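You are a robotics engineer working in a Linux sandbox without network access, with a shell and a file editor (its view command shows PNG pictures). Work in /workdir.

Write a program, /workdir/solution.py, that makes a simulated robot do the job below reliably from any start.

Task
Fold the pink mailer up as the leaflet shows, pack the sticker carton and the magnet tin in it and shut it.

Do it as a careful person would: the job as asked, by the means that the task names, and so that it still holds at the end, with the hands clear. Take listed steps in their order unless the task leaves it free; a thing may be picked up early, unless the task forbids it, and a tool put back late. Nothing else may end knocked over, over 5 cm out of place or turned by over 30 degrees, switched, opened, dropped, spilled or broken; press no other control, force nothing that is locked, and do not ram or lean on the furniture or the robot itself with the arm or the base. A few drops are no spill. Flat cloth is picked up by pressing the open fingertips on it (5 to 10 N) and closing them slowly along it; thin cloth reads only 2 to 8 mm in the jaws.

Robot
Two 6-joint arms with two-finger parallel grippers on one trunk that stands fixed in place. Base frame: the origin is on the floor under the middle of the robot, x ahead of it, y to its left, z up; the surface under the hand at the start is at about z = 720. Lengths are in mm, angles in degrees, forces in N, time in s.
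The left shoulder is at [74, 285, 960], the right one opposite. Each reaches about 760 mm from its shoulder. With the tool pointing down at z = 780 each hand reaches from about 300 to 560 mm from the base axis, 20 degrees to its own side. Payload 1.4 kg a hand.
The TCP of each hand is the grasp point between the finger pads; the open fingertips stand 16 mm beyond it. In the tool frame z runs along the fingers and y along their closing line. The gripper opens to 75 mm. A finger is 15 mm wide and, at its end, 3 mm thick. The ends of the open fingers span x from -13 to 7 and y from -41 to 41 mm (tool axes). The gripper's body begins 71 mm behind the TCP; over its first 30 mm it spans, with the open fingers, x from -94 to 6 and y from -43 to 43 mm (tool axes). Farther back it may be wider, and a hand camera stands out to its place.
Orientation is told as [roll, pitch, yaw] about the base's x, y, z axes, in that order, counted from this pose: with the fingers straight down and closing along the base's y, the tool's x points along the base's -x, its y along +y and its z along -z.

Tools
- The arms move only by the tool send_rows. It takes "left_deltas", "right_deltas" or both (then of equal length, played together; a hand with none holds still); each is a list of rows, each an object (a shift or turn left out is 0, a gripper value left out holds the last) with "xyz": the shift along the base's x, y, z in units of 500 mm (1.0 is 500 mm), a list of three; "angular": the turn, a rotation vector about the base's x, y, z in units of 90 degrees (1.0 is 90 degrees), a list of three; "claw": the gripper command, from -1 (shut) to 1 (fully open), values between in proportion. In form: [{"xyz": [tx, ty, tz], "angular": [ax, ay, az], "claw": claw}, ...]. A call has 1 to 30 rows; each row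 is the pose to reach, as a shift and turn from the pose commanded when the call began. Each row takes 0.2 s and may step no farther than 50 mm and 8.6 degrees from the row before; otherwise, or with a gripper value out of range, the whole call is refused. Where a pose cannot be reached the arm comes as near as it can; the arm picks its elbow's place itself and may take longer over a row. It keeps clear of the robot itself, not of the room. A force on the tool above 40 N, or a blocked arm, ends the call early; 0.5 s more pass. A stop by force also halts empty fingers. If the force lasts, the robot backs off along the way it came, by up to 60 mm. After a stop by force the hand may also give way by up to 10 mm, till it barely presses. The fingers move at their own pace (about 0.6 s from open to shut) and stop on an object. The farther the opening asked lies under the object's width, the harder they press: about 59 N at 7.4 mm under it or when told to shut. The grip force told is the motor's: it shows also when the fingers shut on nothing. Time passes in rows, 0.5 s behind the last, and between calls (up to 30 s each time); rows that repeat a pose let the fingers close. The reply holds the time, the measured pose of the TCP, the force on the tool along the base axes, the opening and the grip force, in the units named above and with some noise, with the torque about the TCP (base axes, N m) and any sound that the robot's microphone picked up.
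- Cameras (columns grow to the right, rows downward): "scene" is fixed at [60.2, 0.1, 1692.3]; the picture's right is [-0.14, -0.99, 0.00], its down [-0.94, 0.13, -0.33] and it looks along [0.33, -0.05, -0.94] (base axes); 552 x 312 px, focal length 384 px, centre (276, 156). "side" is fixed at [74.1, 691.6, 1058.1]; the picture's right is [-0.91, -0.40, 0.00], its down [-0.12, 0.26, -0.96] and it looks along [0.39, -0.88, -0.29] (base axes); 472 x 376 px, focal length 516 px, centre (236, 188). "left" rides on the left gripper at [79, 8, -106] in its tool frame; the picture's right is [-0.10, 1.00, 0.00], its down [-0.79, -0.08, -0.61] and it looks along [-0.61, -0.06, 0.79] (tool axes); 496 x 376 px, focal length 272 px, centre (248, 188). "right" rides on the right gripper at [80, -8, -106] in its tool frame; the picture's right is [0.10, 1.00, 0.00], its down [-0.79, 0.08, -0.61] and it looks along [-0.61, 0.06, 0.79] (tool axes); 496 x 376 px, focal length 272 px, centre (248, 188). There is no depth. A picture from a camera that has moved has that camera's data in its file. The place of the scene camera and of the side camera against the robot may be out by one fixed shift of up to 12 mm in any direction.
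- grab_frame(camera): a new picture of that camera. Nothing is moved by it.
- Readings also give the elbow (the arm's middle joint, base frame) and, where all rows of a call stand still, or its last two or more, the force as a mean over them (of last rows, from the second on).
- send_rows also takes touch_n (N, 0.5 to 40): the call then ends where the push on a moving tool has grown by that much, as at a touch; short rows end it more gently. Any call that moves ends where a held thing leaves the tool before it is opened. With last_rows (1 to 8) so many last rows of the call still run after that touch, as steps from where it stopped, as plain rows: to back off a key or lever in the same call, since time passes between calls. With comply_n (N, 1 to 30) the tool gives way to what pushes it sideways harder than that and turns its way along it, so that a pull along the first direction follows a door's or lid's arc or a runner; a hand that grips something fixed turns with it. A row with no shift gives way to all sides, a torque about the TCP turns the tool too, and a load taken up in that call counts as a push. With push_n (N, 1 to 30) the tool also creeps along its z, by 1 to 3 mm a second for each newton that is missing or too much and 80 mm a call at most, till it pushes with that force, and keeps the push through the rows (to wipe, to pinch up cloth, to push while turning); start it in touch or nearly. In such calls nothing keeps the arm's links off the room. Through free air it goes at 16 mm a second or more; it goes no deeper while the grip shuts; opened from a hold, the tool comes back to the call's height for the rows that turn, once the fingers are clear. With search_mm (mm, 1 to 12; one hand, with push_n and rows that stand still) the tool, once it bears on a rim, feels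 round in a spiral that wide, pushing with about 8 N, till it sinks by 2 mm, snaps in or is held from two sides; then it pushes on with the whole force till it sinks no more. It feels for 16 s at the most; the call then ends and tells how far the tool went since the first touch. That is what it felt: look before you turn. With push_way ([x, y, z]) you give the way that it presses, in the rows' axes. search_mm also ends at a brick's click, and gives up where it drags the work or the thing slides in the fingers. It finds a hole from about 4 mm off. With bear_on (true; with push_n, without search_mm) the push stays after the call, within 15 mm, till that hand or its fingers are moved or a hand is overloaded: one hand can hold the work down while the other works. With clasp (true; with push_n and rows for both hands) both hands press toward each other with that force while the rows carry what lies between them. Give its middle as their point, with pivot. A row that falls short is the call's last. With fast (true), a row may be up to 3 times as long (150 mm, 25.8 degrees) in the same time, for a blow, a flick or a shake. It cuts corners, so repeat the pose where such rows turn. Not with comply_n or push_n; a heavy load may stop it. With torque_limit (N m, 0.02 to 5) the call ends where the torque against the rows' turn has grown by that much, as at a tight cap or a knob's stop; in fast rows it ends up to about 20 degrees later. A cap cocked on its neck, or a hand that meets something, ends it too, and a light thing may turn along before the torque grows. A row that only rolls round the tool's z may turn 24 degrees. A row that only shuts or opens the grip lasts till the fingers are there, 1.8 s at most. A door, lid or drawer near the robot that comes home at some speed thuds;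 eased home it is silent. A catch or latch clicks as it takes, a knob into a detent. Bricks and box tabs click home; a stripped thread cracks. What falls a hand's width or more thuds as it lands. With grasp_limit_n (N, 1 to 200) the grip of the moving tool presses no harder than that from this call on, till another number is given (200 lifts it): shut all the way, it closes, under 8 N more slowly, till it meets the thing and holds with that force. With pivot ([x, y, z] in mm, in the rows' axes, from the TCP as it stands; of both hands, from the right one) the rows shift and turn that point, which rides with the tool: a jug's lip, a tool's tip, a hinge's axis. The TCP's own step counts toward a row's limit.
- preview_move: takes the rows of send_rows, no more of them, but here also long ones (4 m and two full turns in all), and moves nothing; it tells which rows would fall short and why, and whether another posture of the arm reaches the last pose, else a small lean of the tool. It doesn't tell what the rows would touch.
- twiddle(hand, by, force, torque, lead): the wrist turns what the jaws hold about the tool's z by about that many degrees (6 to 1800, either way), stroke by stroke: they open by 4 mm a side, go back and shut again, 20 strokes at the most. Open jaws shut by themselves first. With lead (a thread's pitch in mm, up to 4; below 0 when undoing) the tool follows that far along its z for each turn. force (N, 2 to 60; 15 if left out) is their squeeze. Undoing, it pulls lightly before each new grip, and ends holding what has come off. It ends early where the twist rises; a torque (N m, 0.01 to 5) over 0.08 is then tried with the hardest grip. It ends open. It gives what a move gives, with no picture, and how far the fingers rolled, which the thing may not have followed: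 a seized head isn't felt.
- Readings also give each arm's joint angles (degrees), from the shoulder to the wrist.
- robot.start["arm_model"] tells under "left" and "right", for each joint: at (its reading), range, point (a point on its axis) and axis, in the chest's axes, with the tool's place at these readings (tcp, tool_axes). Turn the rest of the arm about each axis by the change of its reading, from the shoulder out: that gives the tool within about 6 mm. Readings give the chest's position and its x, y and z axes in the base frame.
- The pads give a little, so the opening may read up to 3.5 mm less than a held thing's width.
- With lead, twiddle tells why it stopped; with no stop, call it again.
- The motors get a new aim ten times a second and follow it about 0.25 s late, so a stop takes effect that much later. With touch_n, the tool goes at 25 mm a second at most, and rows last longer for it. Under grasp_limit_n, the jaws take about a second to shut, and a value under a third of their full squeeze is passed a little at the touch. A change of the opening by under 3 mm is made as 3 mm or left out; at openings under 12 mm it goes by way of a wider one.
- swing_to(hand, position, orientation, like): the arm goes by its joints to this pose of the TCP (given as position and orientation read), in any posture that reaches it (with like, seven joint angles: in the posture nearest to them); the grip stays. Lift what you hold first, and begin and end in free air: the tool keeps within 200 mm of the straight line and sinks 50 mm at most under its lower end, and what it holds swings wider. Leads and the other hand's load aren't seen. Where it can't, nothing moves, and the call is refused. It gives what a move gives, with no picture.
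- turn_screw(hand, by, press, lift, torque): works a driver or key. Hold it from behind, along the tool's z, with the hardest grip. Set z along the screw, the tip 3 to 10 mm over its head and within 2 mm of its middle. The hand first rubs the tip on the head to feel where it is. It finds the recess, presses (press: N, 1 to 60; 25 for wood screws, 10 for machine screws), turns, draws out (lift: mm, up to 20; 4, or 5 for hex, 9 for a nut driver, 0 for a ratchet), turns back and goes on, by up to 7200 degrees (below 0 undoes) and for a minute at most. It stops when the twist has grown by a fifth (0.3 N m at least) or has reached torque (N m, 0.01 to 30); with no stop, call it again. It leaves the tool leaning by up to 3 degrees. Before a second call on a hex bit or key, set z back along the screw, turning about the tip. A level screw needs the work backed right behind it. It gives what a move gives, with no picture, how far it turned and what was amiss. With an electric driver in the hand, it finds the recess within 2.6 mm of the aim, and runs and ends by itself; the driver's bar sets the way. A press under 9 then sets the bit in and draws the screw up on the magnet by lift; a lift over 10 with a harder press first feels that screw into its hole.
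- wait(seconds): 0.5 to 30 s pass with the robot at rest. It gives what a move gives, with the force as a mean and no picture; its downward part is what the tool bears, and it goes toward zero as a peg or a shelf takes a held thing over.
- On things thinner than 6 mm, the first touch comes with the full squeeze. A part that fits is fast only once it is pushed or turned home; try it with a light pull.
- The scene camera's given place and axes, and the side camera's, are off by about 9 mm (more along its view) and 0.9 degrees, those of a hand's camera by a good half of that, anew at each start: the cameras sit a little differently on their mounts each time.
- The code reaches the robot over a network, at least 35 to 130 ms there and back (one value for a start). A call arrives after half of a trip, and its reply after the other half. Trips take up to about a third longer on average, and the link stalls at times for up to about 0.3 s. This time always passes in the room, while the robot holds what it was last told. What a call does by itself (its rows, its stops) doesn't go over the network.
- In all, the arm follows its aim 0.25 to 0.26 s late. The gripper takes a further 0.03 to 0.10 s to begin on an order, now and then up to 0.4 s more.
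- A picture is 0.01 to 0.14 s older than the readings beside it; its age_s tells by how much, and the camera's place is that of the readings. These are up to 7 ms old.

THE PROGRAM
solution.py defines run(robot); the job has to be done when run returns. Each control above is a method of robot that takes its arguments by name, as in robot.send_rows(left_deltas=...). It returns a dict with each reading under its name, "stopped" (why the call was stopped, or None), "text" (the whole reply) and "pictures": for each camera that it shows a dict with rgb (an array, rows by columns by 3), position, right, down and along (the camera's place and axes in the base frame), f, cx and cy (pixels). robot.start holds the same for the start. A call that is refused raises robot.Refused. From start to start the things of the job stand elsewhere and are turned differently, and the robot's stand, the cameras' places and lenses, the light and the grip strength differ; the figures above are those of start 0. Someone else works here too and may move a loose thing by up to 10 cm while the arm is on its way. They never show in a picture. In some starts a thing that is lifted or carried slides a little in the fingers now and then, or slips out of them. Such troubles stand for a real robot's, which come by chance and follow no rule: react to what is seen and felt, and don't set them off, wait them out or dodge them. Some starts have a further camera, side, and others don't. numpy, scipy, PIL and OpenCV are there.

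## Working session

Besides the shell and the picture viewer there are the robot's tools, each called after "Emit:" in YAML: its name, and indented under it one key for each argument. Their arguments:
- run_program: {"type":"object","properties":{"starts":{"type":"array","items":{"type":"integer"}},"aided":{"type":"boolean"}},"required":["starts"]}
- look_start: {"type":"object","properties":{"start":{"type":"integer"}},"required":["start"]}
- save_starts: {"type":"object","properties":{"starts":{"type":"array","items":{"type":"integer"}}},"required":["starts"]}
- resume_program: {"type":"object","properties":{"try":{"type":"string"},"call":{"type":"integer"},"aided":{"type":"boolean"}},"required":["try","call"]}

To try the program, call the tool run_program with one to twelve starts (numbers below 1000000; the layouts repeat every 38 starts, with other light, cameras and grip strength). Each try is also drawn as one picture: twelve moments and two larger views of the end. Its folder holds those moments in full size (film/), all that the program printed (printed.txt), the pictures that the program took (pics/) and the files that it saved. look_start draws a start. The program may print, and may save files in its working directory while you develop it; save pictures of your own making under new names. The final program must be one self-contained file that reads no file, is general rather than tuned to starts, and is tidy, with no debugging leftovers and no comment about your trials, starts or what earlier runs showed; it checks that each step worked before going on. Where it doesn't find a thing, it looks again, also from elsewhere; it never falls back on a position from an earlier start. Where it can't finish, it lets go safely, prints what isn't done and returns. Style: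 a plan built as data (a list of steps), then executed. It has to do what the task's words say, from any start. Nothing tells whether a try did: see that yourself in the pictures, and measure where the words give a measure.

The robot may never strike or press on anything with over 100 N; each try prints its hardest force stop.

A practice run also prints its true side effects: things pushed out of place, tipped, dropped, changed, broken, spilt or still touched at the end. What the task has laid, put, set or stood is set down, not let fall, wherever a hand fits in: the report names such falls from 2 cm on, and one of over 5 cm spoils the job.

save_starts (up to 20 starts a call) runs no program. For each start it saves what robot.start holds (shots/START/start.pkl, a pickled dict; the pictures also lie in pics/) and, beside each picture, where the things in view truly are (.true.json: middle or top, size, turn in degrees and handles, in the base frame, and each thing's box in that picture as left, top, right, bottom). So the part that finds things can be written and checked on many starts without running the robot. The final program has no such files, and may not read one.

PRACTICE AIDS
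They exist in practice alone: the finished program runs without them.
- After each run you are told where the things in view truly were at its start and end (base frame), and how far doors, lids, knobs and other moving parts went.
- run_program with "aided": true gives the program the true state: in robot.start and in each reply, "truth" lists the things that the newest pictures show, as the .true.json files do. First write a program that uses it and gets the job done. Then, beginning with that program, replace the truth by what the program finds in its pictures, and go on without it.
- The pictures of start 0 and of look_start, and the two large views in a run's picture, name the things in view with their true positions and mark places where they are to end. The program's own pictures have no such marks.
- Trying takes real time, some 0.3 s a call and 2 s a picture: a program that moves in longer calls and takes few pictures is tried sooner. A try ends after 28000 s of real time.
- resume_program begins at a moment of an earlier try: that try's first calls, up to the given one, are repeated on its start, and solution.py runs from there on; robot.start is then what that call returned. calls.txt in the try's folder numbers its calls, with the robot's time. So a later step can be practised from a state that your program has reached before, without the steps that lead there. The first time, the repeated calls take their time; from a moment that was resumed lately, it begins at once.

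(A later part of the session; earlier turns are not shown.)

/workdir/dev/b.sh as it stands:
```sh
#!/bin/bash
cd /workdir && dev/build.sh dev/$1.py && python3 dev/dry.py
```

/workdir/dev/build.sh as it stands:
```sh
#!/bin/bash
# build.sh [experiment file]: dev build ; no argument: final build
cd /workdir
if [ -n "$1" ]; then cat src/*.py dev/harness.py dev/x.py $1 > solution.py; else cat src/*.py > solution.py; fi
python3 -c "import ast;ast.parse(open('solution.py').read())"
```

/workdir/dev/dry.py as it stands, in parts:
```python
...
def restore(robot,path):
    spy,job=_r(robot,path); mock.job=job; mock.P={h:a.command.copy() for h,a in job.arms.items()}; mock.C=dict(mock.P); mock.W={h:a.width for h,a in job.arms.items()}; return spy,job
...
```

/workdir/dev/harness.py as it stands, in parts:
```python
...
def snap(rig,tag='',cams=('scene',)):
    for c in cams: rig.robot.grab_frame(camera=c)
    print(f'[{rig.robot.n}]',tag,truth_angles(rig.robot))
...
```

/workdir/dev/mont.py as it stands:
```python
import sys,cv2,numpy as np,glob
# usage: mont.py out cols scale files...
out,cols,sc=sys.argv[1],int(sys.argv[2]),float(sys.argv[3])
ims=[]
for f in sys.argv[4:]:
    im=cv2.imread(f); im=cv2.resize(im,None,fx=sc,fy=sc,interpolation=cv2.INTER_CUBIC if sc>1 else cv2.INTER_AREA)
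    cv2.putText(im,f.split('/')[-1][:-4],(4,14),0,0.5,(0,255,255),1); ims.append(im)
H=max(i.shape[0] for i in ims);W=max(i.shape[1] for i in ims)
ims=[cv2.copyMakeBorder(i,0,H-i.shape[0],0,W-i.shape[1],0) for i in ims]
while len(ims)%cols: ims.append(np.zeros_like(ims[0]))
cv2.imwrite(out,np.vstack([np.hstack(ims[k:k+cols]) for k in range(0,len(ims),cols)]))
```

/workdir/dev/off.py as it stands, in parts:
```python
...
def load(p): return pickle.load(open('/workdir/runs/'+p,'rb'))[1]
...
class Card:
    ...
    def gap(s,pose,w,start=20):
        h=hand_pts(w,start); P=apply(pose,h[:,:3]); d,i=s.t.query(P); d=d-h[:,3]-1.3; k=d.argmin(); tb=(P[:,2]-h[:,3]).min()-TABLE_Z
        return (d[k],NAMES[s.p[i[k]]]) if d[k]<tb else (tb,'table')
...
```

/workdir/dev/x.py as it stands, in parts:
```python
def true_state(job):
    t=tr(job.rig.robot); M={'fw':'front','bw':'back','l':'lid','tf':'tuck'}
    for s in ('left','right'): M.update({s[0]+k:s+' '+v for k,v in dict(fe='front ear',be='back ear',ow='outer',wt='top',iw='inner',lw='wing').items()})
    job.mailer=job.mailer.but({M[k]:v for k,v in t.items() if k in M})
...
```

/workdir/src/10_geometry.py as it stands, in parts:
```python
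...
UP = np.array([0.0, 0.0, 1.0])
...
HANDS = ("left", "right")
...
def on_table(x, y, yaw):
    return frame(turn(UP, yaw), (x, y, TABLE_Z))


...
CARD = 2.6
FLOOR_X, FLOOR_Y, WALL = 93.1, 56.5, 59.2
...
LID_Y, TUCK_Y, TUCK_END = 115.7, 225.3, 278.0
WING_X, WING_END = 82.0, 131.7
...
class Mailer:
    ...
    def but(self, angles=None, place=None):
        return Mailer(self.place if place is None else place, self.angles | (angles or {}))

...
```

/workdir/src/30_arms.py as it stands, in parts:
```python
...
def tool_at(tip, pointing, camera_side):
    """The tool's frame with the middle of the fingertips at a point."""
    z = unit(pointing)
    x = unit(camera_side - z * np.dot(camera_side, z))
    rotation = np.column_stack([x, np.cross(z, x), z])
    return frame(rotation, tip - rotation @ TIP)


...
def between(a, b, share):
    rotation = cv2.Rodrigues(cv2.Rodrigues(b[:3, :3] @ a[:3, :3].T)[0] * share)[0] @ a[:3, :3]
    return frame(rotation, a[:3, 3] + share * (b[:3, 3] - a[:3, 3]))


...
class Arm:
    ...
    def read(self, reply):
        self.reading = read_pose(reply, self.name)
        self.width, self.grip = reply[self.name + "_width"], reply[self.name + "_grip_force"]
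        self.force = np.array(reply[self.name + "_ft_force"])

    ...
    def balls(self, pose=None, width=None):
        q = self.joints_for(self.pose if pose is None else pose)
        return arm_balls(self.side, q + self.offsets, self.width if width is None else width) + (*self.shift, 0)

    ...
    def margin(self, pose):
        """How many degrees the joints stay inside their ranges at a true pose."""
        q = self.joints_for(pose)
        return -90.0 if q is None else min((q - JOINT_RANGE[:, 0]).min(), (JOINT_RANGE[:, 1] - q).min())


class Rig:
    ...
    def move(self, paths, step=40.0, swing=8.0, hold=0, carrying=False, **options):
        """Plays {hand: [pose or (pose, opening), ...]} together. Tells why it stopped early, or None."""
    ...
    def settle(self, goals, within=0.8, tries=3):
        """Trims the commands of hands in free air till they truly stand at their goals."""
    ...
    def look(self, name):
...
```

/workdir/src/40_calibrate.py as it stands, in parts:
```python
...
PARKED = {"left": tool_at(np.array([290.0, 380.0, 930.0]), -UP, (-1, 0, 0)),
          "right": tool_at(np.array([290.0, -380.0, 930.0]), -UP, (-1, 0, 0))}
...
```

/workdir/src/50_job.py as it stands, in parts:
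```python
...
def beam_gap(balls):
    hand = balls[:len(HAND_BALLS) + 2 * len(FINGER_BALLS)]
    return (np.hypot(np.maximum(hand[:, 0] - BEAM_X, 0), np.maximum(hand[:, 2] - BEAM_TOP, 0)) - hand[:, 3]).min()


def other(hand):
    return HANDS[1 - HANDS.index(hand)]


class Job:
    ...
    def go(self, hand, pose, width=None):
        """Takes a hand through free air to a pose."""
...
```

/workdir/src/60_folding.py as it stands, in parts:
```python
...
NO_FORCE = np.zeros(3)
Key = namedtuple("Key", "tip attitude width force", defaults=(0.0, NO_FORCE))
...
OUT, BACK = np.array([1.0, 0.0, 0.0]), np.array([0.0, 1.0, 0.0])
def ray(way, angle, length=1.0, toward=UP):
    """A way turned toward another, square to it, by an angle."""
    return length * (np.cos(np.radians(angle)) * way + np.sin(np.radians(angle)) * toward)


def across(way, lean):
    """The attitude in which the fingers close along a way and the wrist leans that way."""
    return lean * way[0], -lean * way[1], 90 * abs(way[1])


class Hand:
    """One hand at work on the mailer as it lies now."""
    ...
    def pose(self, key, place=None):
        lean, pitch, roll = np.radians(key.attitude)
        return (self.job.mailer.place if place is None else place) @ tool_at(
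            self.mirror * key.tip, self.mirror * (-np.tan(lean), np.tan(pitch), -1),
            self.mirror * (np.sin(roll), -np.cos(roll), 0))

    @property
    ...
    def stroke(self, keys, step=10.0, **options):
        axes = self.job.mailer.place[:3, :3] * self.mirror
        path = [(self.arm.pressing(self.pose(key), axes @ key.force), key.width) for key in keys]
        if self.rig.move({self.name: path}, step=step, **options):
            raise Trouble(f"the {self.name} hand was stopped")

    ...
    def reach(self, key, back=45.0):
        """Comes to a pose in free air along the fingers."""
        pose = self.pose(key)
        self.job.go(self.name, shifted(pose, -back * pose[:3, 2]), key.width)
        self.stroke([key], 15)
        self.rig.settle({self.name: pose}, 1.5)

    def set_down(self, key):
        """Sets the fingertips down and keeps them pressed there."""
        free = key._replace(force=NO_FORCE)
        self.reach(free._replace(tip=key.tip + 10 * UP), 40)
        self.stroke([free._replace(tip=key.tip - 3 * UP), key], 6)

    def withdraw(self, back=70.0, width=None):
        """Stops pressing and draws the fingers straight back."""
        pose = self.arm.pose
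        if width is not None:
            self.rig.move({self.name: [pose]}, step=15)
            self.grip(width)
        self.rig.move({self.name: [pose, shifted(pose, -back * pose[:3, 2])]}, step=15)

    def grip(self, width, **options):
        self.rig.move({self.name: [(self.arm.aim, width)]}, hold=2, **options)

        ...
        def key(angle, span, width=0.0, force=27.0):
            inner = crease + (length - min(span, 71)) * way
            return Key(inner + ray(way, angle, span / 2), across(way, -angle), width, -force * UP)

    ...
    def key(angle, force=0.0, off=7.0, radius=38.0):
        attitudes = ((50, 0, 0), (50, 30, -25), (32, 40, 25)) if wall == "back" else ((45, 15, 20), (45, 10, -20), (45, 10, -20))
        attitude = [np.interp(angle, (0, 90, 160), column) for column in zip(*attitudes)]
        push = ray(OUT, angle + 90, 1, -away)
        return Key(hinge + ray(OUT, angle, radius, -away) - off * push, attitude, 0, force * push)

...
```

Emit:
resume_program:
  try: "053_start19"
  call: 316
  aided: true

```text
start 19: the program ran to its end; ended at 531 s after 52 calls; force stops 1, the hardest at 40 N; side effects: none; picture: runs/058_start19/film.png
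truly, at the start (base frame, mm): pink mailer middle [436.0, -38.0, 721.0], turned -84.0 degrees; sticker carton middle [576.0, 327.0, 728.0], turned -65.0 degrees; pink mailer inside top [440.0, -37.0, 723.0], turned -84.0 degrees; magnet tin middle [585.0, -243.0, 728.0], turned -157.0 degrees; pink mailer left front ear middle [339.0, 67.0, 721.0], turned to -0.0 degrees (shut 90.0, open 0.0); pink mailer left inner wall middle [415.0, 149.0, 721.0], turned to 0.0 degrees (shut 90.0, open 0.0); pink mailer left wall top middle [418.0, 117.0, 721.0], turned to 0.0 degrees (shut 90.0, open 0.0); pink mailer left outer wall middle [422.0, 85.0, 721.0], turned to -0.0 degrees (shut 90.0, open 0.0); pink mailer front wall middle [351.0, -47.0, 721.0], turned to -0.0 degrees (shut 90.0, open 0.0); pink mailer left back ear middle [507.0, 86.0, 721.0], turned to 0.0 degrees (shut 90.0, open 0.0); pink mailer back wall middle [521.0, -28.0, 721.0], turned to -0.0 degrees (shut 90.0, open 0.0); pink mailer left lid wing middle [594.0, 85.0, 721.0], turned to 0.0 degrees (shut 90.0, open 0.0); pink mailer right front ear middle [365.0, -161.0, 721.0], turned to 0.0 degrees (shut 90.0, open 0.0); pink mailer right outer wall middle [450.0, -160.0, 721.0], turned to -0.0 degrees (shut 90.0, open 0.0); pink mailer right inner wall middle [457.0, -225.0, 721.0], turned to 0.0 degrees (shut 90.0, open 0.0); pink mailer lid middle [605.0, -19.0, 721.0], turned to 0.0 degrees (shut 90.0, open 0.0)
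truly, at the end (base frame, mm): pink mailer middle [422.0, 3.0, 721.0], turned -96.0 degrees; sticker carton middle [576.0, 327.0, 728.0], turned -65.0 degrees; pink mailer inside top [426.0, 2.0, 723.0], turned -96.0 degrees; magnet tin middle [585.0, -243.0, 728.0], turned -157.0 degrees; pink mailer right wall top middle [413.0, -87.0, 781.0], turned to 86.8 degrees (shut 90.0, open 0.0); pink mailer right lid wing middle [502.0, -110.0, 826.0], turned to 0.0 degrees (shut 90.0, open 0.0); pink mailer left wall top middle [431.0, 93.0, 781.0], turned to 77.6 degrees (shut 90.0, open 0.0); pink mailer right front ear middle [380.0, -83.0, 751.0], turned to 89.5 degrees (shut 90.0, open 0.0); pink mailer right outer wall middle [412.0, -90.0, 751.0], turned to 89.5 degrees (shut 90.0, open 0.0); pink mailer right inner wall middle [413.0, -83.0, 752.0], turned to 92.5 degrees (shut 90.0, open 0.0); pink mailer left front ear middle [399.0, 96.0, 751.0], turned to 89.5 degrees (shut 90.0, open 0.0); pink mailer left lid wing middle [524.0, 96.0, 826.0], turned to -0.3 degrees (shut 90.0, open 0.0); pink mailer left inner wall middle [431.0, 89.0, 753.0], turned to 101.5 degrees (shut 90.0, open 0.0); pink mailer left outer wall middle [432.0, 96.0, 751.0], turned to 89.6 degrees (shut 90.0, open 0.0); pink mailer lid middle [512.0, -7.0, 825.0], turned to -32.7 degrees (shut 90.0, open 0.0); pink mailer left back ear middle [464.0, 89.0, 751.0], turned to 89.5 degrees (shut 90.0, open 0.0)
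truly, parts that move: pink mailer left front ear turns from 90 (shut) to 0 (open) degrees: -0 at the start, -0 to 90 on the way, 89.5 at the end; pink mailer left inner wall turns from 90 (shut) to 0 (open) degrees: 0 at the start, 0 to 107.4 on the way, 101.5 at the end; pink mailer left wall top turns from 90 (shut) to 0 (open) degrees: 0 at the start, 0 to 98.2 on the way, 77.6 at the end; pink mailer left outer wall turns from 90 (shut) to 0 (open) degrees: -0 at the start, -0 to 90.4 on the way, 89.6 at the end; pink mailer front wall turns from 90 (shut) to 0 (open) degrees: -0 at the start, -0 to 88.2 on the way, 87.8 at the end; pink mailer left back ear turns from 90 (shut) to 0 (open) degrees: 0 at the start, 0 to 90 on the way, 89.5 at the end; pink mailer back wall turns from 90 (shut) to 0 (open) degrees: -0 at the start, -0 to 87.8 on the way, 87.5 at the end; pink mailer left lid wing turns from 90 (shut) to 0 (open) degrees: 0 at the start, -0.3 to 0 on the way, -0.3 at the end
[317]  box [422.0, 3.0, 721.0] yaw -96.0 tilt 0 fw=88 lbe=81 lfe=88 llw=-0 low=0 l=-33 rfe=90 riw=92 rlw=0 row=90 rwt=87 tf=13
  323 l(-227,-0,12.0) w0 F(-0,0,-1) | fw=88 riw=92 rfe=90 row=90 rwt=87 bw=88 lfe=88 lbe=81 l=-33 x=422 y=3 yaw=-96
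  325 l(-227,-2,-4.8) w0 F(-0,-0,-3) | 
  326 l(-213,-2,-2.7) w0 F(7,0,1) | 
  327 l(-210,-2,16.5) w0 F(8,0,0) | liw=9 lwt=9
  328 l(-203,-2,29.5) w0 F(7,-0,-0) | liw=17 lwt=17
  329 l(-192,-2,42.9) w0 F(6,-0,-2) | liw=34
  330 l(-222,0,50.3) w0 F(1,-0,1) | liw=12 lwt=2
  332 l(-234,-1,10.8) w0 F(0,0,0) | 
  333 l(-205,-2,-1.7) w0 F(0,0,0) | 
  334 l(-172,-0,50.7) w0 F(1,-0,1) | liw=26 lwt=12 low=21
  335 l(-137,-1,80.0) w0 F(1,-0,1) | low=50 lbe=85
  336 l(-116,2,83.2) w30 F(2,-0,-1) | liw=24 low=69 lbe=87
  337 l(-100,1,72.2) w55 F(1,-0,-1) | low=82
  338 l(-87,0,60.4) w68 F(1,0,-2) | liw=27 low=90 lfe=90 lbe=90
  339 l(-80,0,52.8) w68 F(2,0,-3) | lwt=24 liw=35
  340 l(-76,1,42.3) w62 F(1,-0,-2) | lwt=51 liw=37
  341 l(-72,-1,38.1) w54 F(-0,-0,-2) | lwt=68
  342 l(-72,-3,33.0) w48 F(-1,-0,-1) | lwt=85 liw=34 low=88
  343 l(-74,-2,28.9) w42 F(-1,0,-2) | lwt=97
  344 l(-79,-1,22.8) w33 F(-0,1,-4) | liw=47
  345 l(-79,-2,16.4) w29 F(-0,0,-4) | liw=56
  346 l(-80,0,15.9) w33 F(-1,0,-0) | liw=55
   [347] stopped: stopped in row 1 (right hand): the force on the tool passed its limit at 40 N (the readings are from after the stop); the commanded pose is now the measured one
  349 l(-86,-1,16.1) w9.2 g11 F(0,-0,0) | liw=107 lwt=73
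  350 l(-88,-1,14.1) w8.9 g36 F(-0,1,-13) | liw=105 lwt=76
  351 l(-88,-2,13.0) w8.9 g36 F(-0,1,-19) | 
  352 l(-88,-2,12.3) w8.9 g36 F(-0,1,-23) | 
  353 l(-90,-4,10.5) w8.9 g35 F(-0,0,-28) | 
  354 l(-90,-7,6.2) w8.9 g35 F(-0,0,-31) | 
  355 l(-88,-1,15.1) w8.9 g36 F(0,0,-3) | liw=103 lwt=78
  356 l(-88,-1,13.8) w20 F(0,0,-3) | 
  357 l(-92,-21,70.6) w20 F(0,0,1) | 
  359 r(43,-35,76.9) w0 F(0,-0,1) | 
[368] sides seen [420.7   3.8] -95.8 front=87 back=88 lid=-34 tuck=14 lo=90 lt=85 li=102 lfe=92 lbe=90 lw=1 ro=89 rt=162 ri=92 rfe=90 rbe=81 share 0.75 n 722
     true box [422.0, 3.0, 721.0] yaw -96.0 tilt 0 lbe=90 lfe=90 liw=102 low=90 lwt=78 l=-33 rfe=90 riw=92 row=90 rwt=87
== checkpoint 368 sides t=530.1
```

```bash
cd /workdir
ls v | head -50; python3 dev/mont.py v/a.png 2 1.3 runs/058_start19/pics/*_left.png runs/058_start19/pics/*_right.png 2>&1; ls runs/058_start19/pics
```

```text
a.png
all0.png
all1.png
all2.png
all3.png
b0.png
b1.png
b2.png
b3.png
b4.png
b5.png
m.png
m2.png
s0_left.png
s0_right.png
s0_scene.png
s0_side.png
t.py
t1.py
t2.py
t3.py
t4.py
369_right.json
369_right.png
370_scene.json
370_scene.png
415_scene.json
415_scene.png
418_right.json
418_right.png
419_left.json
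419_left.png
420_scene.json
420_scene.png
421_scene.json
421_scene.png
422_left.json
422_left.png
423_right.json
423_right.png
```

```bash
cd /workdir && python3 - <<'E'
import cv2,numpy as np
a=cv2.imread('runs/058_start19/pics/422_left.png'); b=cv2.imread('runs/058_start19/pics/423_right.png')
best=None
im=cv2.imread('runs/058_start19/pics/421_scene.png'); print(im.shape)
cv2.imwrite('v/a.png',np.hstack([cv2.resize(x,None,fx=1.4,fy=1.4,interpolation=cv2.INTER_CUBIC) for x in (a,b)]))
E
```

```text
(312, 552, 3)
```

View /workdir/v/a.png

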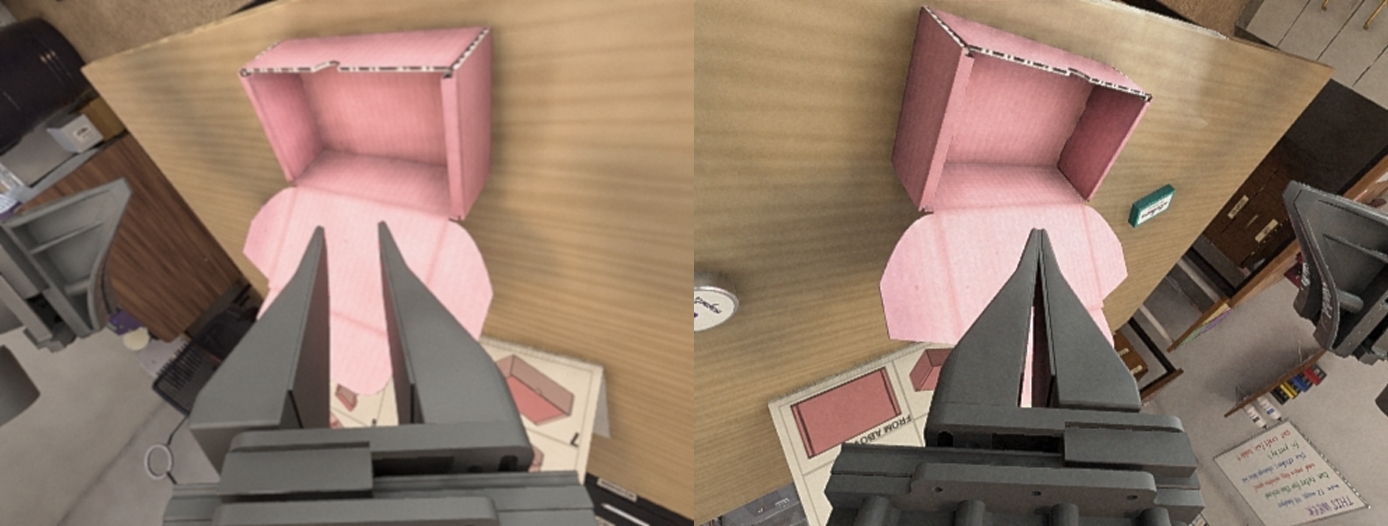

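```bash
cd /workdir && python3 - <<'E'
s=open('src/60_folding.py').read()
s=s.replace('''        lean, pitch, roll = np.radians(key.attitude)
        return (self.job.mailer.place if place is None else place) @ tool_at(
            self.mirror * key.tip, self.mirror * (-np.tan(lean), np.tan(pitch), -1),
            self.mirror * (np.sin(roll), -np.cos(roll), 0))
''','''        ways = key.attitude if len(key.attitude) == 2 else ways_of(*key.attitude)
        return (self.job.mailer.place if place is None else place) @ tool_at(*(self.mirror * np.array([key.tip, *ways])))
''')
s=s.replace('''def across(way, lean):''','''def ways_of(lean, pitch, roll):
    """The ways in which the fingers and the camera point."""
    return np.array([-np.tan(np.radians(lean)), np.tan(np.radians(pitch)), -1]), ray(-BACK, roll, 1, OUT)


def across(way, lean):''')
s+='''

def lid_axes(job, angle=None):
    """The middle of the lid's hinge, the way from there along the lid, and the way its inside faces."""
    back, lid = job.mailer.angles["back"], job.mailer.angles["lid"] if angle is None else angle
    return FLOOR_Y * BACK + CARD / 2 * UP + ray(BACK, back, WALL), ray(BACK, back + lid), ray(BACK, back + lid + 90)


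def tuck_key(job, angle, width, slant=45, side=1):
    hinge, along, inward = lid_axes(job)
    radial = ray(along, angle, 1, inward)
    return Key(hinge + (TUCK_Y - LID_Y) * along + 28 * radial + 50 * OUT,
               (-ray(radial, slant, 1, OUT), side * ray(radial, slant + 90, 1, OUT)), width)


def wing_key(job, angle, off=4.0, force=0.0, radius=33.0):
    hinge, along, inward = lid_axes(job)
    push = ray(OUT, angle + 90, 1, inward)
    attitude = [np.interp(angle, (0, 80, 170), column) for column in zip((62, -25, 0), (55, 10, 0), (28, 35, 0))]
    return Key(hinge + 38 * along + WING_X * OUT + ray(OUT, angle, radius, inward) - off * push, attitude, 0, force * push)
'''
open('src/60_folding.py','w').write(s)
E
cat > v/t.py <<'E'
exec(open('/workdir/dev/off.py').read())
job=load('058_start19/ck_0368.pkl'); job.mailer=job.mailer.but({f'{s} {p}':90 for s in HANDS for p in ('outer','top','inner','back ear','front ear')}); m0=job.mailer
for n in HANDS:
  W,H=Hand(job,n),Hand(job,other(n)); hk=Key(np.array([35,-12,CARD]),(0,22,0),50); hb=H.arm.balls(H.pose(hk),hk.width)
  print(n,'holder',Card(m0,('floor',)).gap(H.pose(hk),50), Card(m0.but({'tuck':125}),('floor','front','back','left inner','right inner','left top','right top')).gap(H.pose(hk),50))
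  for slant,side in ((45,1),(45,-1),(65,1),(65,-1)):
    out=[]
    for a in (13,60,100,130):
      k=tuck_key(job,a,3,slant,side); P=W.pose(k); mg=W.arm.margin(P)
      out.append('%d/%d/%d/%d'%(mg,gap(W.arm.balls(P,3),hb),Card(m0.but({'tuck':a}),('tuck',)).gap(P,3)[0],beam_gap(W.arm.balls(P,3))) if mg>-90 else 'x')
    print(slant,side,out)
  out=[]
  for a in (-20,0,30,60,90,120,150,170):
      k=wing_key(job,a); P=W.pose(k); g=Card(m0.but({'tuck':65,n+' wing':max(a,0)})).gap(P,0,14)
      out.append('%d:%d/%d/%d%s'%(a,W.arm.margin(P),gap(W.arm.balls(P,0),hb),g[0],g[1][-4:]))
  print(out)
E
python3 v/t.py
```

```text
left holder (np.float64(2.1501626055838274), 'right top') (np.float64(6.19761332705702), 'right front ear')
45 1 ['x', '43/78/36/309', '36/26/34/191', '-12/26/23/160']
45 -1 ['x', '21/92/24/318', '24/46/20/211', '-1/50/5/182']
65 1 ['x', '23/93/29/313', '26/62/28/228', '-4/56/13/208']
65 -1 ['x', '20/93/5/331', '21/77/0/231', '10/68/0/207']Traceback (most recent call last):
  File "/workdir/v/t.py", line 15, in <module>
    out.append('%d:%d/%d/%d%s'%(a,W.arm.margin(P),gap(W.arm.balls(P,0),hb),g[0],g[1][-4:]))
                                                      ~~~~~~~~~~~^^^^^
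  File "<string>", line 569, in balls
TypeError: unsupported operand type(s) for +: 'NoneType' and 'float'
```

```bash
cd /workdir && cat > v/t.py <<'E'
exec(open('/workdir/dev/off.py').read())
job=load('058_start19/ck_0368.pkl'); job.mailer=job.mailer.but({f'{s} {p}':90 for s in HANDS for p in ('outer','top','inner','back ear','front ear')})
n='right'; W,H=Hand(job,n),Hand(job,other(n))
for dy in (0,20,35):
  job.mailer=m0=job.mailer.but(place=on_table(425,0,-90-dy))
  for hk in (Key(np.array([45,-57.5,33]),(15,0,90),3),Key(np.array([30,-57.5,33]),(25,0,-90),3)):
    print('dy',dy,'holder',round(H.arm.margin(H.pose(hk))),Card(m0,('front',)).gap(H.pose(hk),30),round(beam_gap(H.arm.balls(H.pose(hk)))))
  hk=Key(np.array([45,-57.5,33]),(15,0,90),3); hb=H.arm.balls(H.pose(hk),3)
  def row(k,m,skip=(),st=20):
      P=W.pose(k); mg=W.arm.margin(P)
      return '%d/%d/%d'%(mg,gap(W.arm.balls(P,3),hb),Card(m,skip).gap(P,k.width,st)[0]) if mg>-90 else 'x'
  for slant,side in ((60,1),(60,-1),(75,1),(75,-1),(90,1),(90,-1)):
    print('  ',slant,side,[row(tuck_key(job,a,3,slant,side),m0.but({'tuck':a}),('tuck',)) for a in (13,60,100,130)])
  for att in ((55,0,0),(55,5,45),(60,10,0)):
    print('  wing',att,[row(wing_key(job,a)._replace(attitude=att),m0.but({'tuck':65,n+' wing':max(a,0)}),(),14) for a in (-20,0,30,60,90)])
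  print('  wing',[row(wing_key(job,a),m0.but({'tuck':65,n+' wing':max(a,0)}),(),14) for a in (90,120,150,170)])
E
python3 v/t.py
```

```text
dy 0 holder 58 (np.float64(25.414840333405035), 'left top') 162
dy 0 holder 1 (np.float64(0.46835887604630866), 'left inner') 159
   60 1 ['x', '39/109/31', '33/55/29', '-8/45/18']
   60 -1 ['x', '12/124/13', '20/88/2', '4/70/0']
   75 1 ['8/148/26', '22/120/26', '27/80/24', '-1/73/4']
   75 -1 ['-3/146/2', '4/125/0', '17/112/0', '14/105/0']
   90 1 ['8/147/20', '9/124/20', '9/104/13', '9/100/0']
   90 -1 ['-38/141/0', '-38/126/0', '1/114/0', '8/113/0']
  wing (55, 0, 0) ['35/153/0', '35/147/0', '35/134/0', '35/118/4', '35/103/11']
  wing (55, 5, 45) ['36/151/0', '36/146/0', '36/133/1', '36/117/6', '37/102/7']
  wing (60, 10, 0) ['31/153/0', '31/147/1', '31/134/0', '31/118/5', '32/103/12']
  wing ['41/102/10', '55/91/10', '70/53/7', '69/31/3']
dy 20 holder 43 (np.float64(25.414840333405063), 'left top') 169
dy 20 holder 28 (np.float64(0.46835887604630777), 'left inner') 188
   60 1 ['31/148/31', '54/108/31', '20/55/29', '-18/45/18']
   60 -1 ['-23/148/17', '-8/124/13', '11/88/2', '-10/70/0']
   75 1 ['24/148/26', '40/120/26', '11/80/24', '-14/73/4']
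   75 -1 ['-51/146/2', '-17/125/0', '9/112/0', '-1/105/0']
   90 1 ['20/147/20', '12/124/20', '0/104/13', '-6/100/0']
   90 -1 ['-38/141/0', '-38/126/0', '1/114/0', '9/113/0']
  wing (55, 0, 0) ['40/153/0', '40/147/0', '41/134/0', '42/118/4', '43/103/11']
  wing (55, 5, 45) ['43/151/0', '43/146/0', '44/133/1', '45/117/6', '47/102/7']
  wing (60, 10, 0) ['39/153/0', '39/147/1', '40/134/0', '41/118/5', '43/103/12']
  wing ['51/102/10', '52/91/10', '54/53/7', '57/31/3']
dy 35 holder 25 (np.float64(25.414840333405053), 'left inner') 178
dy 35 holder 38 (np.float64(0.46835887604641546), 'left inner') 197
   60 1 ['39/148/31', '42/106/31', '16/55/29', '-21/45/18']
   60 -1 ['-46/148/17', '-20/124/13', '6/88/2', '-22/70/0']
   75 1 ['36/148/26', '33/120/26', '2/80/24', '-22/73/4']
   75 -1 ['-56/146/2', '-26/125/0', '0/112/0', '-14/105/0']
   90 1 ['9/147/20', '2/124/20', '-10/104/13', '-18/100/0']
   90 -1 ['-38/141/0', '-38/126/0', '-5/114/0', '-4/113/0']
  wing (55, 0, 0) ['42/153/0', '39/147/0', '37/134/0', '36/118/4', '38/103/11']
  wing (55, 5, 45) ['40/151/0', '37/146/0', '35/133/1', '35/117/6', '37/102/7']
  wing (60, 10, 0) ['35/153/0', '32/147/1', '30/134/0', '29/118/5', '31/103/12']
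  wing ['34/102/10', '39/91/10', '47/53/7', '48/31/3']
```

```bash
cd /workdir
python3 - <<'E'
s=open('src/60_folding.py').read()
a=s.index('def tuck_key(')
s=s[:a]+'''def hold_front(job, holder, goal):
    """Takes the front wall, sets the mailer to a place with it and presses it down there."""
    mailer, front = job.mailer, job.mailer.angles["front"]
    key = Key(45 * OUT - FLOOR_Y * BACK + ray(-BACK, front, 34), (15, 90 - front, 90), 0.5)
    holder.reach(key._replace(width=36), 55)
    holder.grip(0.5)
    job.rig.move({holder.name: [holder.pose(key, between(mailer.place, goal, share)) for share in np.linspace(0, 1, 9)[1:]]},
                 step=15, swing=6)
    job.mailer = mailer.but(place=goal)
    job.rig.settle({holder.name: holder.pose(key)}, 1.5)
    holder.stroke([key._replace(force=-15 * UP)], 6)


def fold_tuck(job, hand):
    """Takes the tuck flap from the side and turns it over, letting the lid give way backward."""
    def key(lid, tuck, width=0.5):
        hinge, along, inward = lid_axes(job, lid)
        radial = ray(along, tuck, 1, inward)
        return Key(hinge + (TUCK_Y - LID_Y) * along + 27 * radial + 52 * OUT,
                   (-ray(radial, 60, 1, OUT), ray(radial, 150, 1, OUT)), width)

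    lid, tuck = job.mailer.angles["lid"], job.mailer.angles["tuck"]
    hand.reach(key(lid, tuck, 40), 50)
    hand.grip(0.5)
    for angles in np.linspace((lid, tuck), (-55, 130), 7)[1:]:
        hand.stroke([key(*angles)], 12, swing=6)
    hand.stroke([key(*angles) for angles in np.linspace((-55, 130), (-15, 70), 5)[1:]], 12, swing=6)
    job.mailer = job.mailer.but({"lid": -25.0, "tuck": 70.0})
    hand.withdraw(60, 30)


def fold_wing(job, hand):
    """Pushes a wing round near the lid's hinge, where the lid is stiffer than the wing, till it lies on the lid."""
    hinge, along, inward = lid_axes(job)

    def key(angle, force=0.0, off=4.0, radius=33.0):
        push = ray(OUT, angle + 90, 1, inward)
        attitude = [np.interp(angle, (0, 80, 170), column) for column in zip((58, 0, 0), (55, 10, 0), (28, 35, 0))]
        return Key(hinge + 38 * along + WING_X * OUT + ray(OUT, angle, radius, inward) - off * push, attitude, 0, force * push)

    hand.reach(key(0, off=22, radius=30), 50)
    hand.stroke([key(0, 0.5, 8)])
    for first in range(15, 180, 30):
        hand.stroke([key(angle, 2.5 + angle / 100) for angle in (first, first + 15)])
    hand.stroke([key(angle) for angle in (150, 125, 100, 80, 60)] + [key(55, off=35)], 15)
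    job.mailer = job.mailer.but({f"{hand.name} wing": 90.0})
'''
open('src/60_folding.py','w').write(s)
E
cat > dev/e31.py <<'E'
def run(robot):
    spy,job=restore(robot,'058_start19/ck_0368.pkl'); rig=job.rig; snap(rig); true_state(job)
    job.mailer=job.mailer.but({'right top':88,'right back ear':90})
    L,R=Hand(job,'left'),Hand(job,'right')
    L.set_down(Key(np.array([88.5, 0, 63]), (0, 12, 0), 0, -20 * UP)); L.withdraw(30); job.go('right',PARKED['right'])
    hold_front(job,L,on_table(420,0,-110)); look(job,'held',('scene','right')); spy.trace=job
    fold_tuck(job,R); look(job,'tuck',('scene','right'))
    fold_wing(job,R); look(job,'wing',('scene','right'))
E
dev/b.sh e31
```

```text
dry ok t=57 []
```

Emit:
resume_program:
  try: "058_start19"
  call: 368
  aided: true

```text
start 19: the program ran to its end; ended at 604 s after 57 calls; force stops 1, the hardest at 40 N; side effects: order box front is still touched; picture: runs/059_start19/film.png
truly, at the start (base frame, mm): pink mailer middle [436.0, -38.0, 721.0], turned -84.0 degrees; sticker carton middle [576.0, 327.0, 728.0], turned -65.0 degrees; pink mailer inside top [440.0, -37.0, 723.0], turned -84.0 degrees; magnet tin middle [585.0, -243.0, 728.0], turned -157.0 degrees; pink mailer left front ear middle [339.0, 67.0, 721.0], turned to -0.0 degrees (shut 90.0, open 0.0); pink mailer left inner wall middle [415.0, 149.0, 721.0], turned to 0.0 degrees (shut 90.0, open 0.0); pink mailer left wall top middle [418.0, 117.0, 721.0], turned to 0.0 degrees (shut 90.0, open 0.0); pink mailer left outer wall middle [422.0, 85.0, 721.0], turned to -0.0 degrees (shut 90.0, open 0.0); pink mailer front wall middle [351.0, -47.0, 721.0], turned to -0.0 degrees (shut 90.0, open 0.0);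 pink mailer left back ear middle [507.0, 86.0, 721.0], turned to 0.0 degrees (shut 90.0, open 0.0); pink mailer back wall middle [521.0, -28.0, 721.0], turned to -0.0 degrees (shut 90.0, open 0.0); pink mailer left lid wing middle [594.0, 85.0, 721.0], turned to 0.0 degrees (shut 90.0, open 0.0); pink mailer right front ear middle [365.0, -161.0, 721.0], turned to 0.0 degrees (shut 90.0, open 0.0); pink mailer right outer wall middle [450.0, -160.0, 721.0], turned to -0.0 degrees (shut 90.0, open 0.0); pink mailer right inner wall middle [457.0, -225.0, 721.0], turned to 0.0 degrees (shut 90.0, open 0.0); pink mailer lid middle [605.0, -19.0, 721.0], turned to 0.0 degrees (shut 90.0, open 0.0)
truly, at the end (base frame, mm): pink mailer middle [421.0, 4.0, 725.0], turned -109.0 degrees; sticker carton middle [576.0, 327.0, 728.0], turned -65.0 degrees; pink mailer inside top [424.0, 2.0, 726.0], turned -109.0 degrees; magnet tin middle [585.0, -243.0, 728.0], turned -157.0 degrees; pink mailer left front ear middle [418.0, 99.0, 751.0], turned to 89.5 degrees (shut 90.0, open 0.0); pink mailer front wall middle [366.0, 22.0, 751.0], turned to 90.3 degrees (shut 90.0, open 0.0); pink mailer left wall top middle [446.0, 90.0, 784.0], turned to 87.4 degrees (shut 90.0, open 0.0); pink mailer left inner wall middle [447.0, 86.0, 755.0], turned to 91.9 degrees (shut 90.0, open 0.0); pink mailer left outer wall middle [449.0, 93.0, 754.0], turned to 89.5 degrees (shut 90.0, open 0.0); pink mailer left back ear middle [478.0, 80.0, 754.0], turned to 89.5 degrees (shut 90.0, open 0.0); pink mailer right lid wing middle [430.0, -102.0, 844.0], turned to 46.3 degrees (shut 90.0, open 0.0); pink mailer back wall middle [472.0, -14.0, 757.0], turned to 90.9 degrees (shut 90.0,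 open 0.0); pink mailer right wall top middle [389.0, -81.0, 784.0], turned to 86.8 degrees (shut 90.0, open 0.0); pink mailer lid middle [475.0, -15.0, 841.0], turned to -9.4 degrees (shut 90.0, open 0.0); pink mailer left lid wing middle [508.0, 83.0, 842.0], turned to -0.3 degrees (shut 90.0, open 0.0); pink mailer right inner wall middle [392.0, -78.0, 755.0], turned to 92.5 degrees (shut 90.0, open 0.0)
truly, parts that move: pink mailer left front ear turns from 90 (shut) to 0 (open) degrees: -0 at the start, -0 to 90 on the way, 89.5 at the end; pink mailer left inner wall turns from 90 (shut) to 0 (open) degrees: 0 at the start, 0 to 107.4 on the way, 91.9 at the end; pink mailer left wall top turns from 90 (shut) to 0 (open) degrees: 0 at the start, 0 to 98.2 on the way, 87.4 at the end; pink mailer left outer wall turns from 90 (shut) to 0 (open) degrees: -0 at the start, -0 to 90.4 on the way, 89.5 at the end; pink mailer front wall turns from 90 (shut) to 0 (open) degrees: -0 at the start, -0 to 91.3 on the way, 90.3 at the end; pink mailer left back ear turns from 90 (shut) to 0 (open) degrees: 0 at the start, 0 to 90 on the way, 89.5 at the end; pink mailer back wall turns from 90 (shut) to 0 (open) degrees: -0 at the start, -0 to 91.3 on the way, 90.9 at the end; pink mailer left lid wing turns from 90 (shut) to 0 (open) degrees: 0 at the start, -0.3 to 0 on the way, -0.3 at the end
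[369]  box [422.0, 3.0, 721.0] yaw -96.0 tilt 0 lbe=90 lfe=90 liw=102 llw=-0 low=90 lwt=78 l=-33 rfe=90 riw=92 rlw=0 row=90 rwt=87
   [375] ['heard: click, click']
[388] held seen [416.8   0.9] -109.9 front=88 back=90 lid=-31 tuck=15 lo=89 lt=130 li=89 lfe=90 lbe=90 lw=-0 ro=91 rt=87 ri=93 rfe=90 rbe=89 share 0.69 n 275
     true box [418.0, -2.0, 724.0] yaw -111.0 tilt 2 bw=89 fw=89 lbe=90 lfe=90 liw=92 low=90 lwt=87 l=-32 riw=92 row=90 rwt=87
== checkpoint 388 held t=557.7
  390 r(53,120,185.2) w40 F(-1,0,-1) | lfe=90 fw=89 tf=13 lwt=87 liw=92 low=90 lbe=90 l=-32 bw=89 riw=92 rwt=87 x=418 y=-2 yaw=-111 tilt=2
  392 r(52,119,180.2) w2.2 g57 F(-1,0,-1) | tf=15
  393 r(53,118,178.2) w2.2 g57 F(-1,1,-1) | tf=29
  394 r(51,115,173.8) w2.2 g57 F(-2,2,-2) | fw=87 tf=46 tilt=0
  395 r(51,117,165.4) w2.2 g56 F(-1,1,-1) | tf=67 l=-38
  396 r(51,117,157.5) w2.2 g57 F(-2,2,-1) | tf=85 l=-41
  397 r(52,120,146.2) w2.2 g57 F(-0,0,-0) | tf=105 l=-45
  398 r(53,121,135.5) w2.2 g57 F(-2,2,-1) | tf=124 l=-48
  399 r(51,66,183.1) w2.2 g57 F(2,-2,1) | fw=90 tf=71 l=-19 tilt=3
  400 r(51,67,183.1) w2.2 g57 F(0,-0,-0) | 
  401 r(52,67,183.0) w30 F(-0,0,-0) | tf=65 l=-24
  402 r(102,43,201.3) w30 F(2,-2,1) | tf=63
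[408] tuck seen [415.4   1.1] -109.6 front=88 back=91 lid=-24 tuck=64 lo=89 lt=90 li=92 lfe=90 lbe=90 lw=-2 ro=92 rt=87 ri=93 rfe=91 rbe=88 share 0.71 n 250
     true box [418.0, -2.0, 724.0] yaw -111.0 tilt 3 bw=90 fw=90 lbe=90 lfe=90 liw=92 low=90 lwt=87 l=-25 riw=92 rwt=87 tf=63
== checkpoint 408 tuck t=584.0
  410 r(114,89,87.6) w0 F(-2,1,-1) | row=90
  412 r(117,76,88.5) w0 F(-0,-0,0) | rlw=3
  413 r(114,59,98.2) w0 F(-1,-2,1) | rlw=12 bw=91 l=-16 tilt=5
  414 r(104,58,103.8) w0 F(-3,-3,1) | rlw=19
  415 r(91,62,106.7) w0 F(-5,-3,0) | rlw=32
  416 r(80,68,106.5) w0 F(-5,-2,-1) | rlw=54 x=420 y=1 yaw=-109
  417 r(75,75,100.8) w0 F(-5,1,-2) | rlw=78 l=-11 x=422 y=3 tilt=2
  418 r(74,89,94.8) w0 F(-4,1,-2) | rlw=93 fw=87 l=-21 tilt=0
  419 r(129,64,98.4) w0 F(1,-0,0) | rlw=46 fw=90 l=-9 tilt=4
[425] wing seen [416.7  -0.7] -108.1 front=87 back=93 lid=-8 tuck=62 lo=90 lt=88 li=92 lfe=89 lbe=90 lw=0 ro=93 rt=88 ri=93 rfe=92 rbe=88 rw=51 share 0.72 n 288
     true box [421.0, 4.0, 725.0] yaw -109.0 tilt 3 bw=91 fw=90 lbe=90 lfe=90 liw=92 low=90 lwt=87 l=-9 riw=92 rlw=46 rwt=87
== checkpoint 425 wing t=603.8
```

```bash
cd /workdir
cat > v/t.py <<'E'
exec(open('/workdir/dev/off.py').read())
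job=load('059_start19/ck_0408.pkl'); job.mailer=job.mailer.but({'lid':-25,'tuck':63,'back':89})
n='right'; W,H=Hand(job,n),Hand(job,other(n))
def wk(angle,slant,side,s=62,r=24):
    hinge,along,inward=lid_axes(job); radial=ray(OUT,angle,1,inward)
    return Key(hinge+s*along+WING_X*OUT+r*radial,(-ray(radial,slant,1,along),side*ray(radial,slant+90,1,along)),3)
for dy in (0,20):
  job.mailer=m0=job.mailer.but(place=on_table(425,0,-90-dy))
  hk=Key(np.array([55,-57.5,33]),(30,0,90),3); hb=H.arm.balls(H.pose(hk),3)
  print('dy',dy,'holder',round(H.arm.margin(H.pose(hk))),Card(m0,('front',)).gap(H.pose(hk),30))
  def row(k,m,skip=(),st=20):
      P=W.pose(k); mg=W.arm.margin(P)
      return '%d/%d/%d'%(mg,gap(W.arm.balls(P,3),hb),Card(m,skip).gap(P,k.width,st)[0]) if mg>-90 else 'x'
  for slant,side in ((0,1),(0,-1),(20,1),(20,-1),(40,1),(40,-1)):
    print('  ',slant,side,[row(wk(a,slant,side),m0.but({n+' wing':a}),(n+' wing',)) for a in (0,45,90,110,125,140)])
E
python3 v/t.py
```

```text
dy 0 holder 59 (np.float64(6.700547241050697), 'left top')
   0 1 ['-35/165/12', '-53/133/34', '-39/51/14', '-20/-8/16', '9/-57/14', 'x']
   0 -1 ['2/166/11', '37/141/42', '48/62/29', '29/22/20', '17/-25/7', 'x']
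   20 1 ['18/166/39', '-56/138/39', '-30/51/39', '-7/0/34', '14/-35/28', 'x']
   20 -1 ['9/166/33', '57/142/32', '63/70/9', '44/10/0', '23/-28/0', 'x']
   40 1 ['2/165/34', '-44/141/34', '-28/63/32', '-4/13/20', '12/-10/9', 'x']
   40 -1 ['x', '53/143/13', '46/84/1', '26/29/0', 'x', 'x']
dy 20 holder 35 (np.float64(6.70054724105072), 'left top')
   0 1 ['-35/165/12', '-42/133/34', '-10/51/14', '20/-8/16', '-13/-68/14', 'x']
   0 -1 ['0/166/11', '23/141/42', '31/62/29', '20/22/20', '-21/-50/7', 'x']
   20 1 ['-31/166/39', '-46/138/39', '-2/51/39', '24/0/34', '-3/-52/28', 'x']
   20 -1 ['22/166/33', '41/142/32', '49/70/9', '29/10/0', '-10/-28/0', 'x']
   40 1 ['-6/165/34', '-54/141/34', '-3/63/32', '19/13/20', '-4/-11/9', 'x']
   40 -1 ['35/165/23', '66/143/13', '43/84/1', '18/29/0', '-16/-9/-4', 'x']
```

```bash
cd /workdir && python3 - <<'E'
s=open('src/60_folding.py').read()
a=s.index('def fold_wing(')
s=s[:a]+'''def fold_wing(job, hand, most=118):
    """Takes a wing by its edge and turns it in."""
    def key(angle, width=0.5):
        radial = ray(OUT, angle, 1, inward)
        slant = np.interp(angle, (0, 90), (20, 10))
        return Key(hinge + 60 * along + WING_X * OUT + 25 * radial,
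                   (-ray(radial, slant, 1, along), -ray(radial, slant + 90, 1, along)), width)

    hinge, along, inward = lid_axes(job)
    name = f"{hand.name} wing"
    hand.reach(key(job.mailer.angles[name], 36), 50)
    hand.grip(0.5)
    for angles in np.linspace(job.mailer.angles[name], most, 9)[1:].reshape(-1, 2):
        hand.stroke([key(angle) for angle in angles], 12, swing=7)
    hand.stroke([key(angle) for angle in np.linspace(most, 62, 5)[1:]], 12, swing=7)
    job.mailer = job.mailer.but({name: 60.0})
    hand.withdraw(60, 30)


def flatten_wing(job, hand):
    """Pushes a half folded wing over with one finger while the other passes behind the lid, and squeezes it flat."""
    def key(out, depth, width, push=0.0, lift=0.0):
        return Key(hinge + 52 * along + out * OUT + (depth - width / 2) * inward,
                   (-ray(OUT, 25, 1, along), -ray(OUT, 115, 1, along)), width, lift * inward - push * OUT)

    hinge, along, inward = lid_axes(job)
    name = f"{hand.name} wing"
    hand.reach(key(WING_X + 12 + 32 / np.tan(np.radians(job.mailer.angles[name])), 30, 52), 50)
    for values in ((95, 31, 52, 4, 1), (82, 31, 52, 6, 0.5), (68, 28, 46, 6), (56, 24, 36, 6), (46, 20, 28, 6)):
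        hand.stroke([key(*values)])
    hand.grip(0.5)
    job.mailer = job.mailer.but({name: 90.0})
    hand.stroke([key(50, 50, 70)], hold=2)
    hand.stroke([key(120, 50, 70)], 15)


def hold_ridge(holder):
    """Holds the mailer down by the outer edge of a side wall, clear of the lid."""
    holder.set_down(Key(np.array([92.5, -5, 59]), (42, 10, 0), 9, -22 * UP))


def lid_key(job, lid, reach, lift, attitude, width=0.0, force=NO_FORCE, out=25.0):
    hinge, along, inward = lid_axes(job, lid)
    return Key(hinge + reach * along - lift * inward + out * OUT, attitude, width, force)
'''
s=s.replace("key = Key(45 * OUT - FLOOR_Y * BACK + ray(-BACK, front, 34), (15, 90 - front, 90), 0.5)","key = Key(40 * OUT - FLOOR_Y * BACK + ray(-BACK, front, 39), (42, 85 - front, 90), 0.5)")
open('src/60_folding.py','w').write(s)
E
cat > dev/e31.py <<'E'
def run(robot):
    spy,job=restore(robot,'058_start19/ck_0368.pkl'); rig=job.rig; snap(rig); true_state(job)
    job.mailer=job.mailer.but({'right top':88,'right back ear':90})
    L,R=Hand(job,'left'),Hand(job,'right')
    L.set_down(Key(np.array([88.5, 0, 63]), (0, 12, 0), 0, -20 * UP)); L.withdraw(30); job.go('right',PARKED['right'])
    hold_front(job,L,on_table(415,0,-105)); look(job,'held',('scene','right'))
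    fold_tuck(job,R); look(job,'tuck',('scene','right'));  spy.trace=job
    fold_wing(job,R); look(job,'wing',('scene','right')); spy.trace=None
    job.go('right',PARKED['right']); L.withdraw(60,30); job.go('left',PARKED['left'])
    hold_front(job,R,on_table(415,0,-78)); look(job,'held',('scene','left'))
    fold_wing(job,L); look(job,'wing',('scene','left')); spy.trace=job
    flatten_wing(job,L); look(job,'flat',('scene','left'))
E
dev/b.sh e31
```

```text
dry ok t=117 []
```

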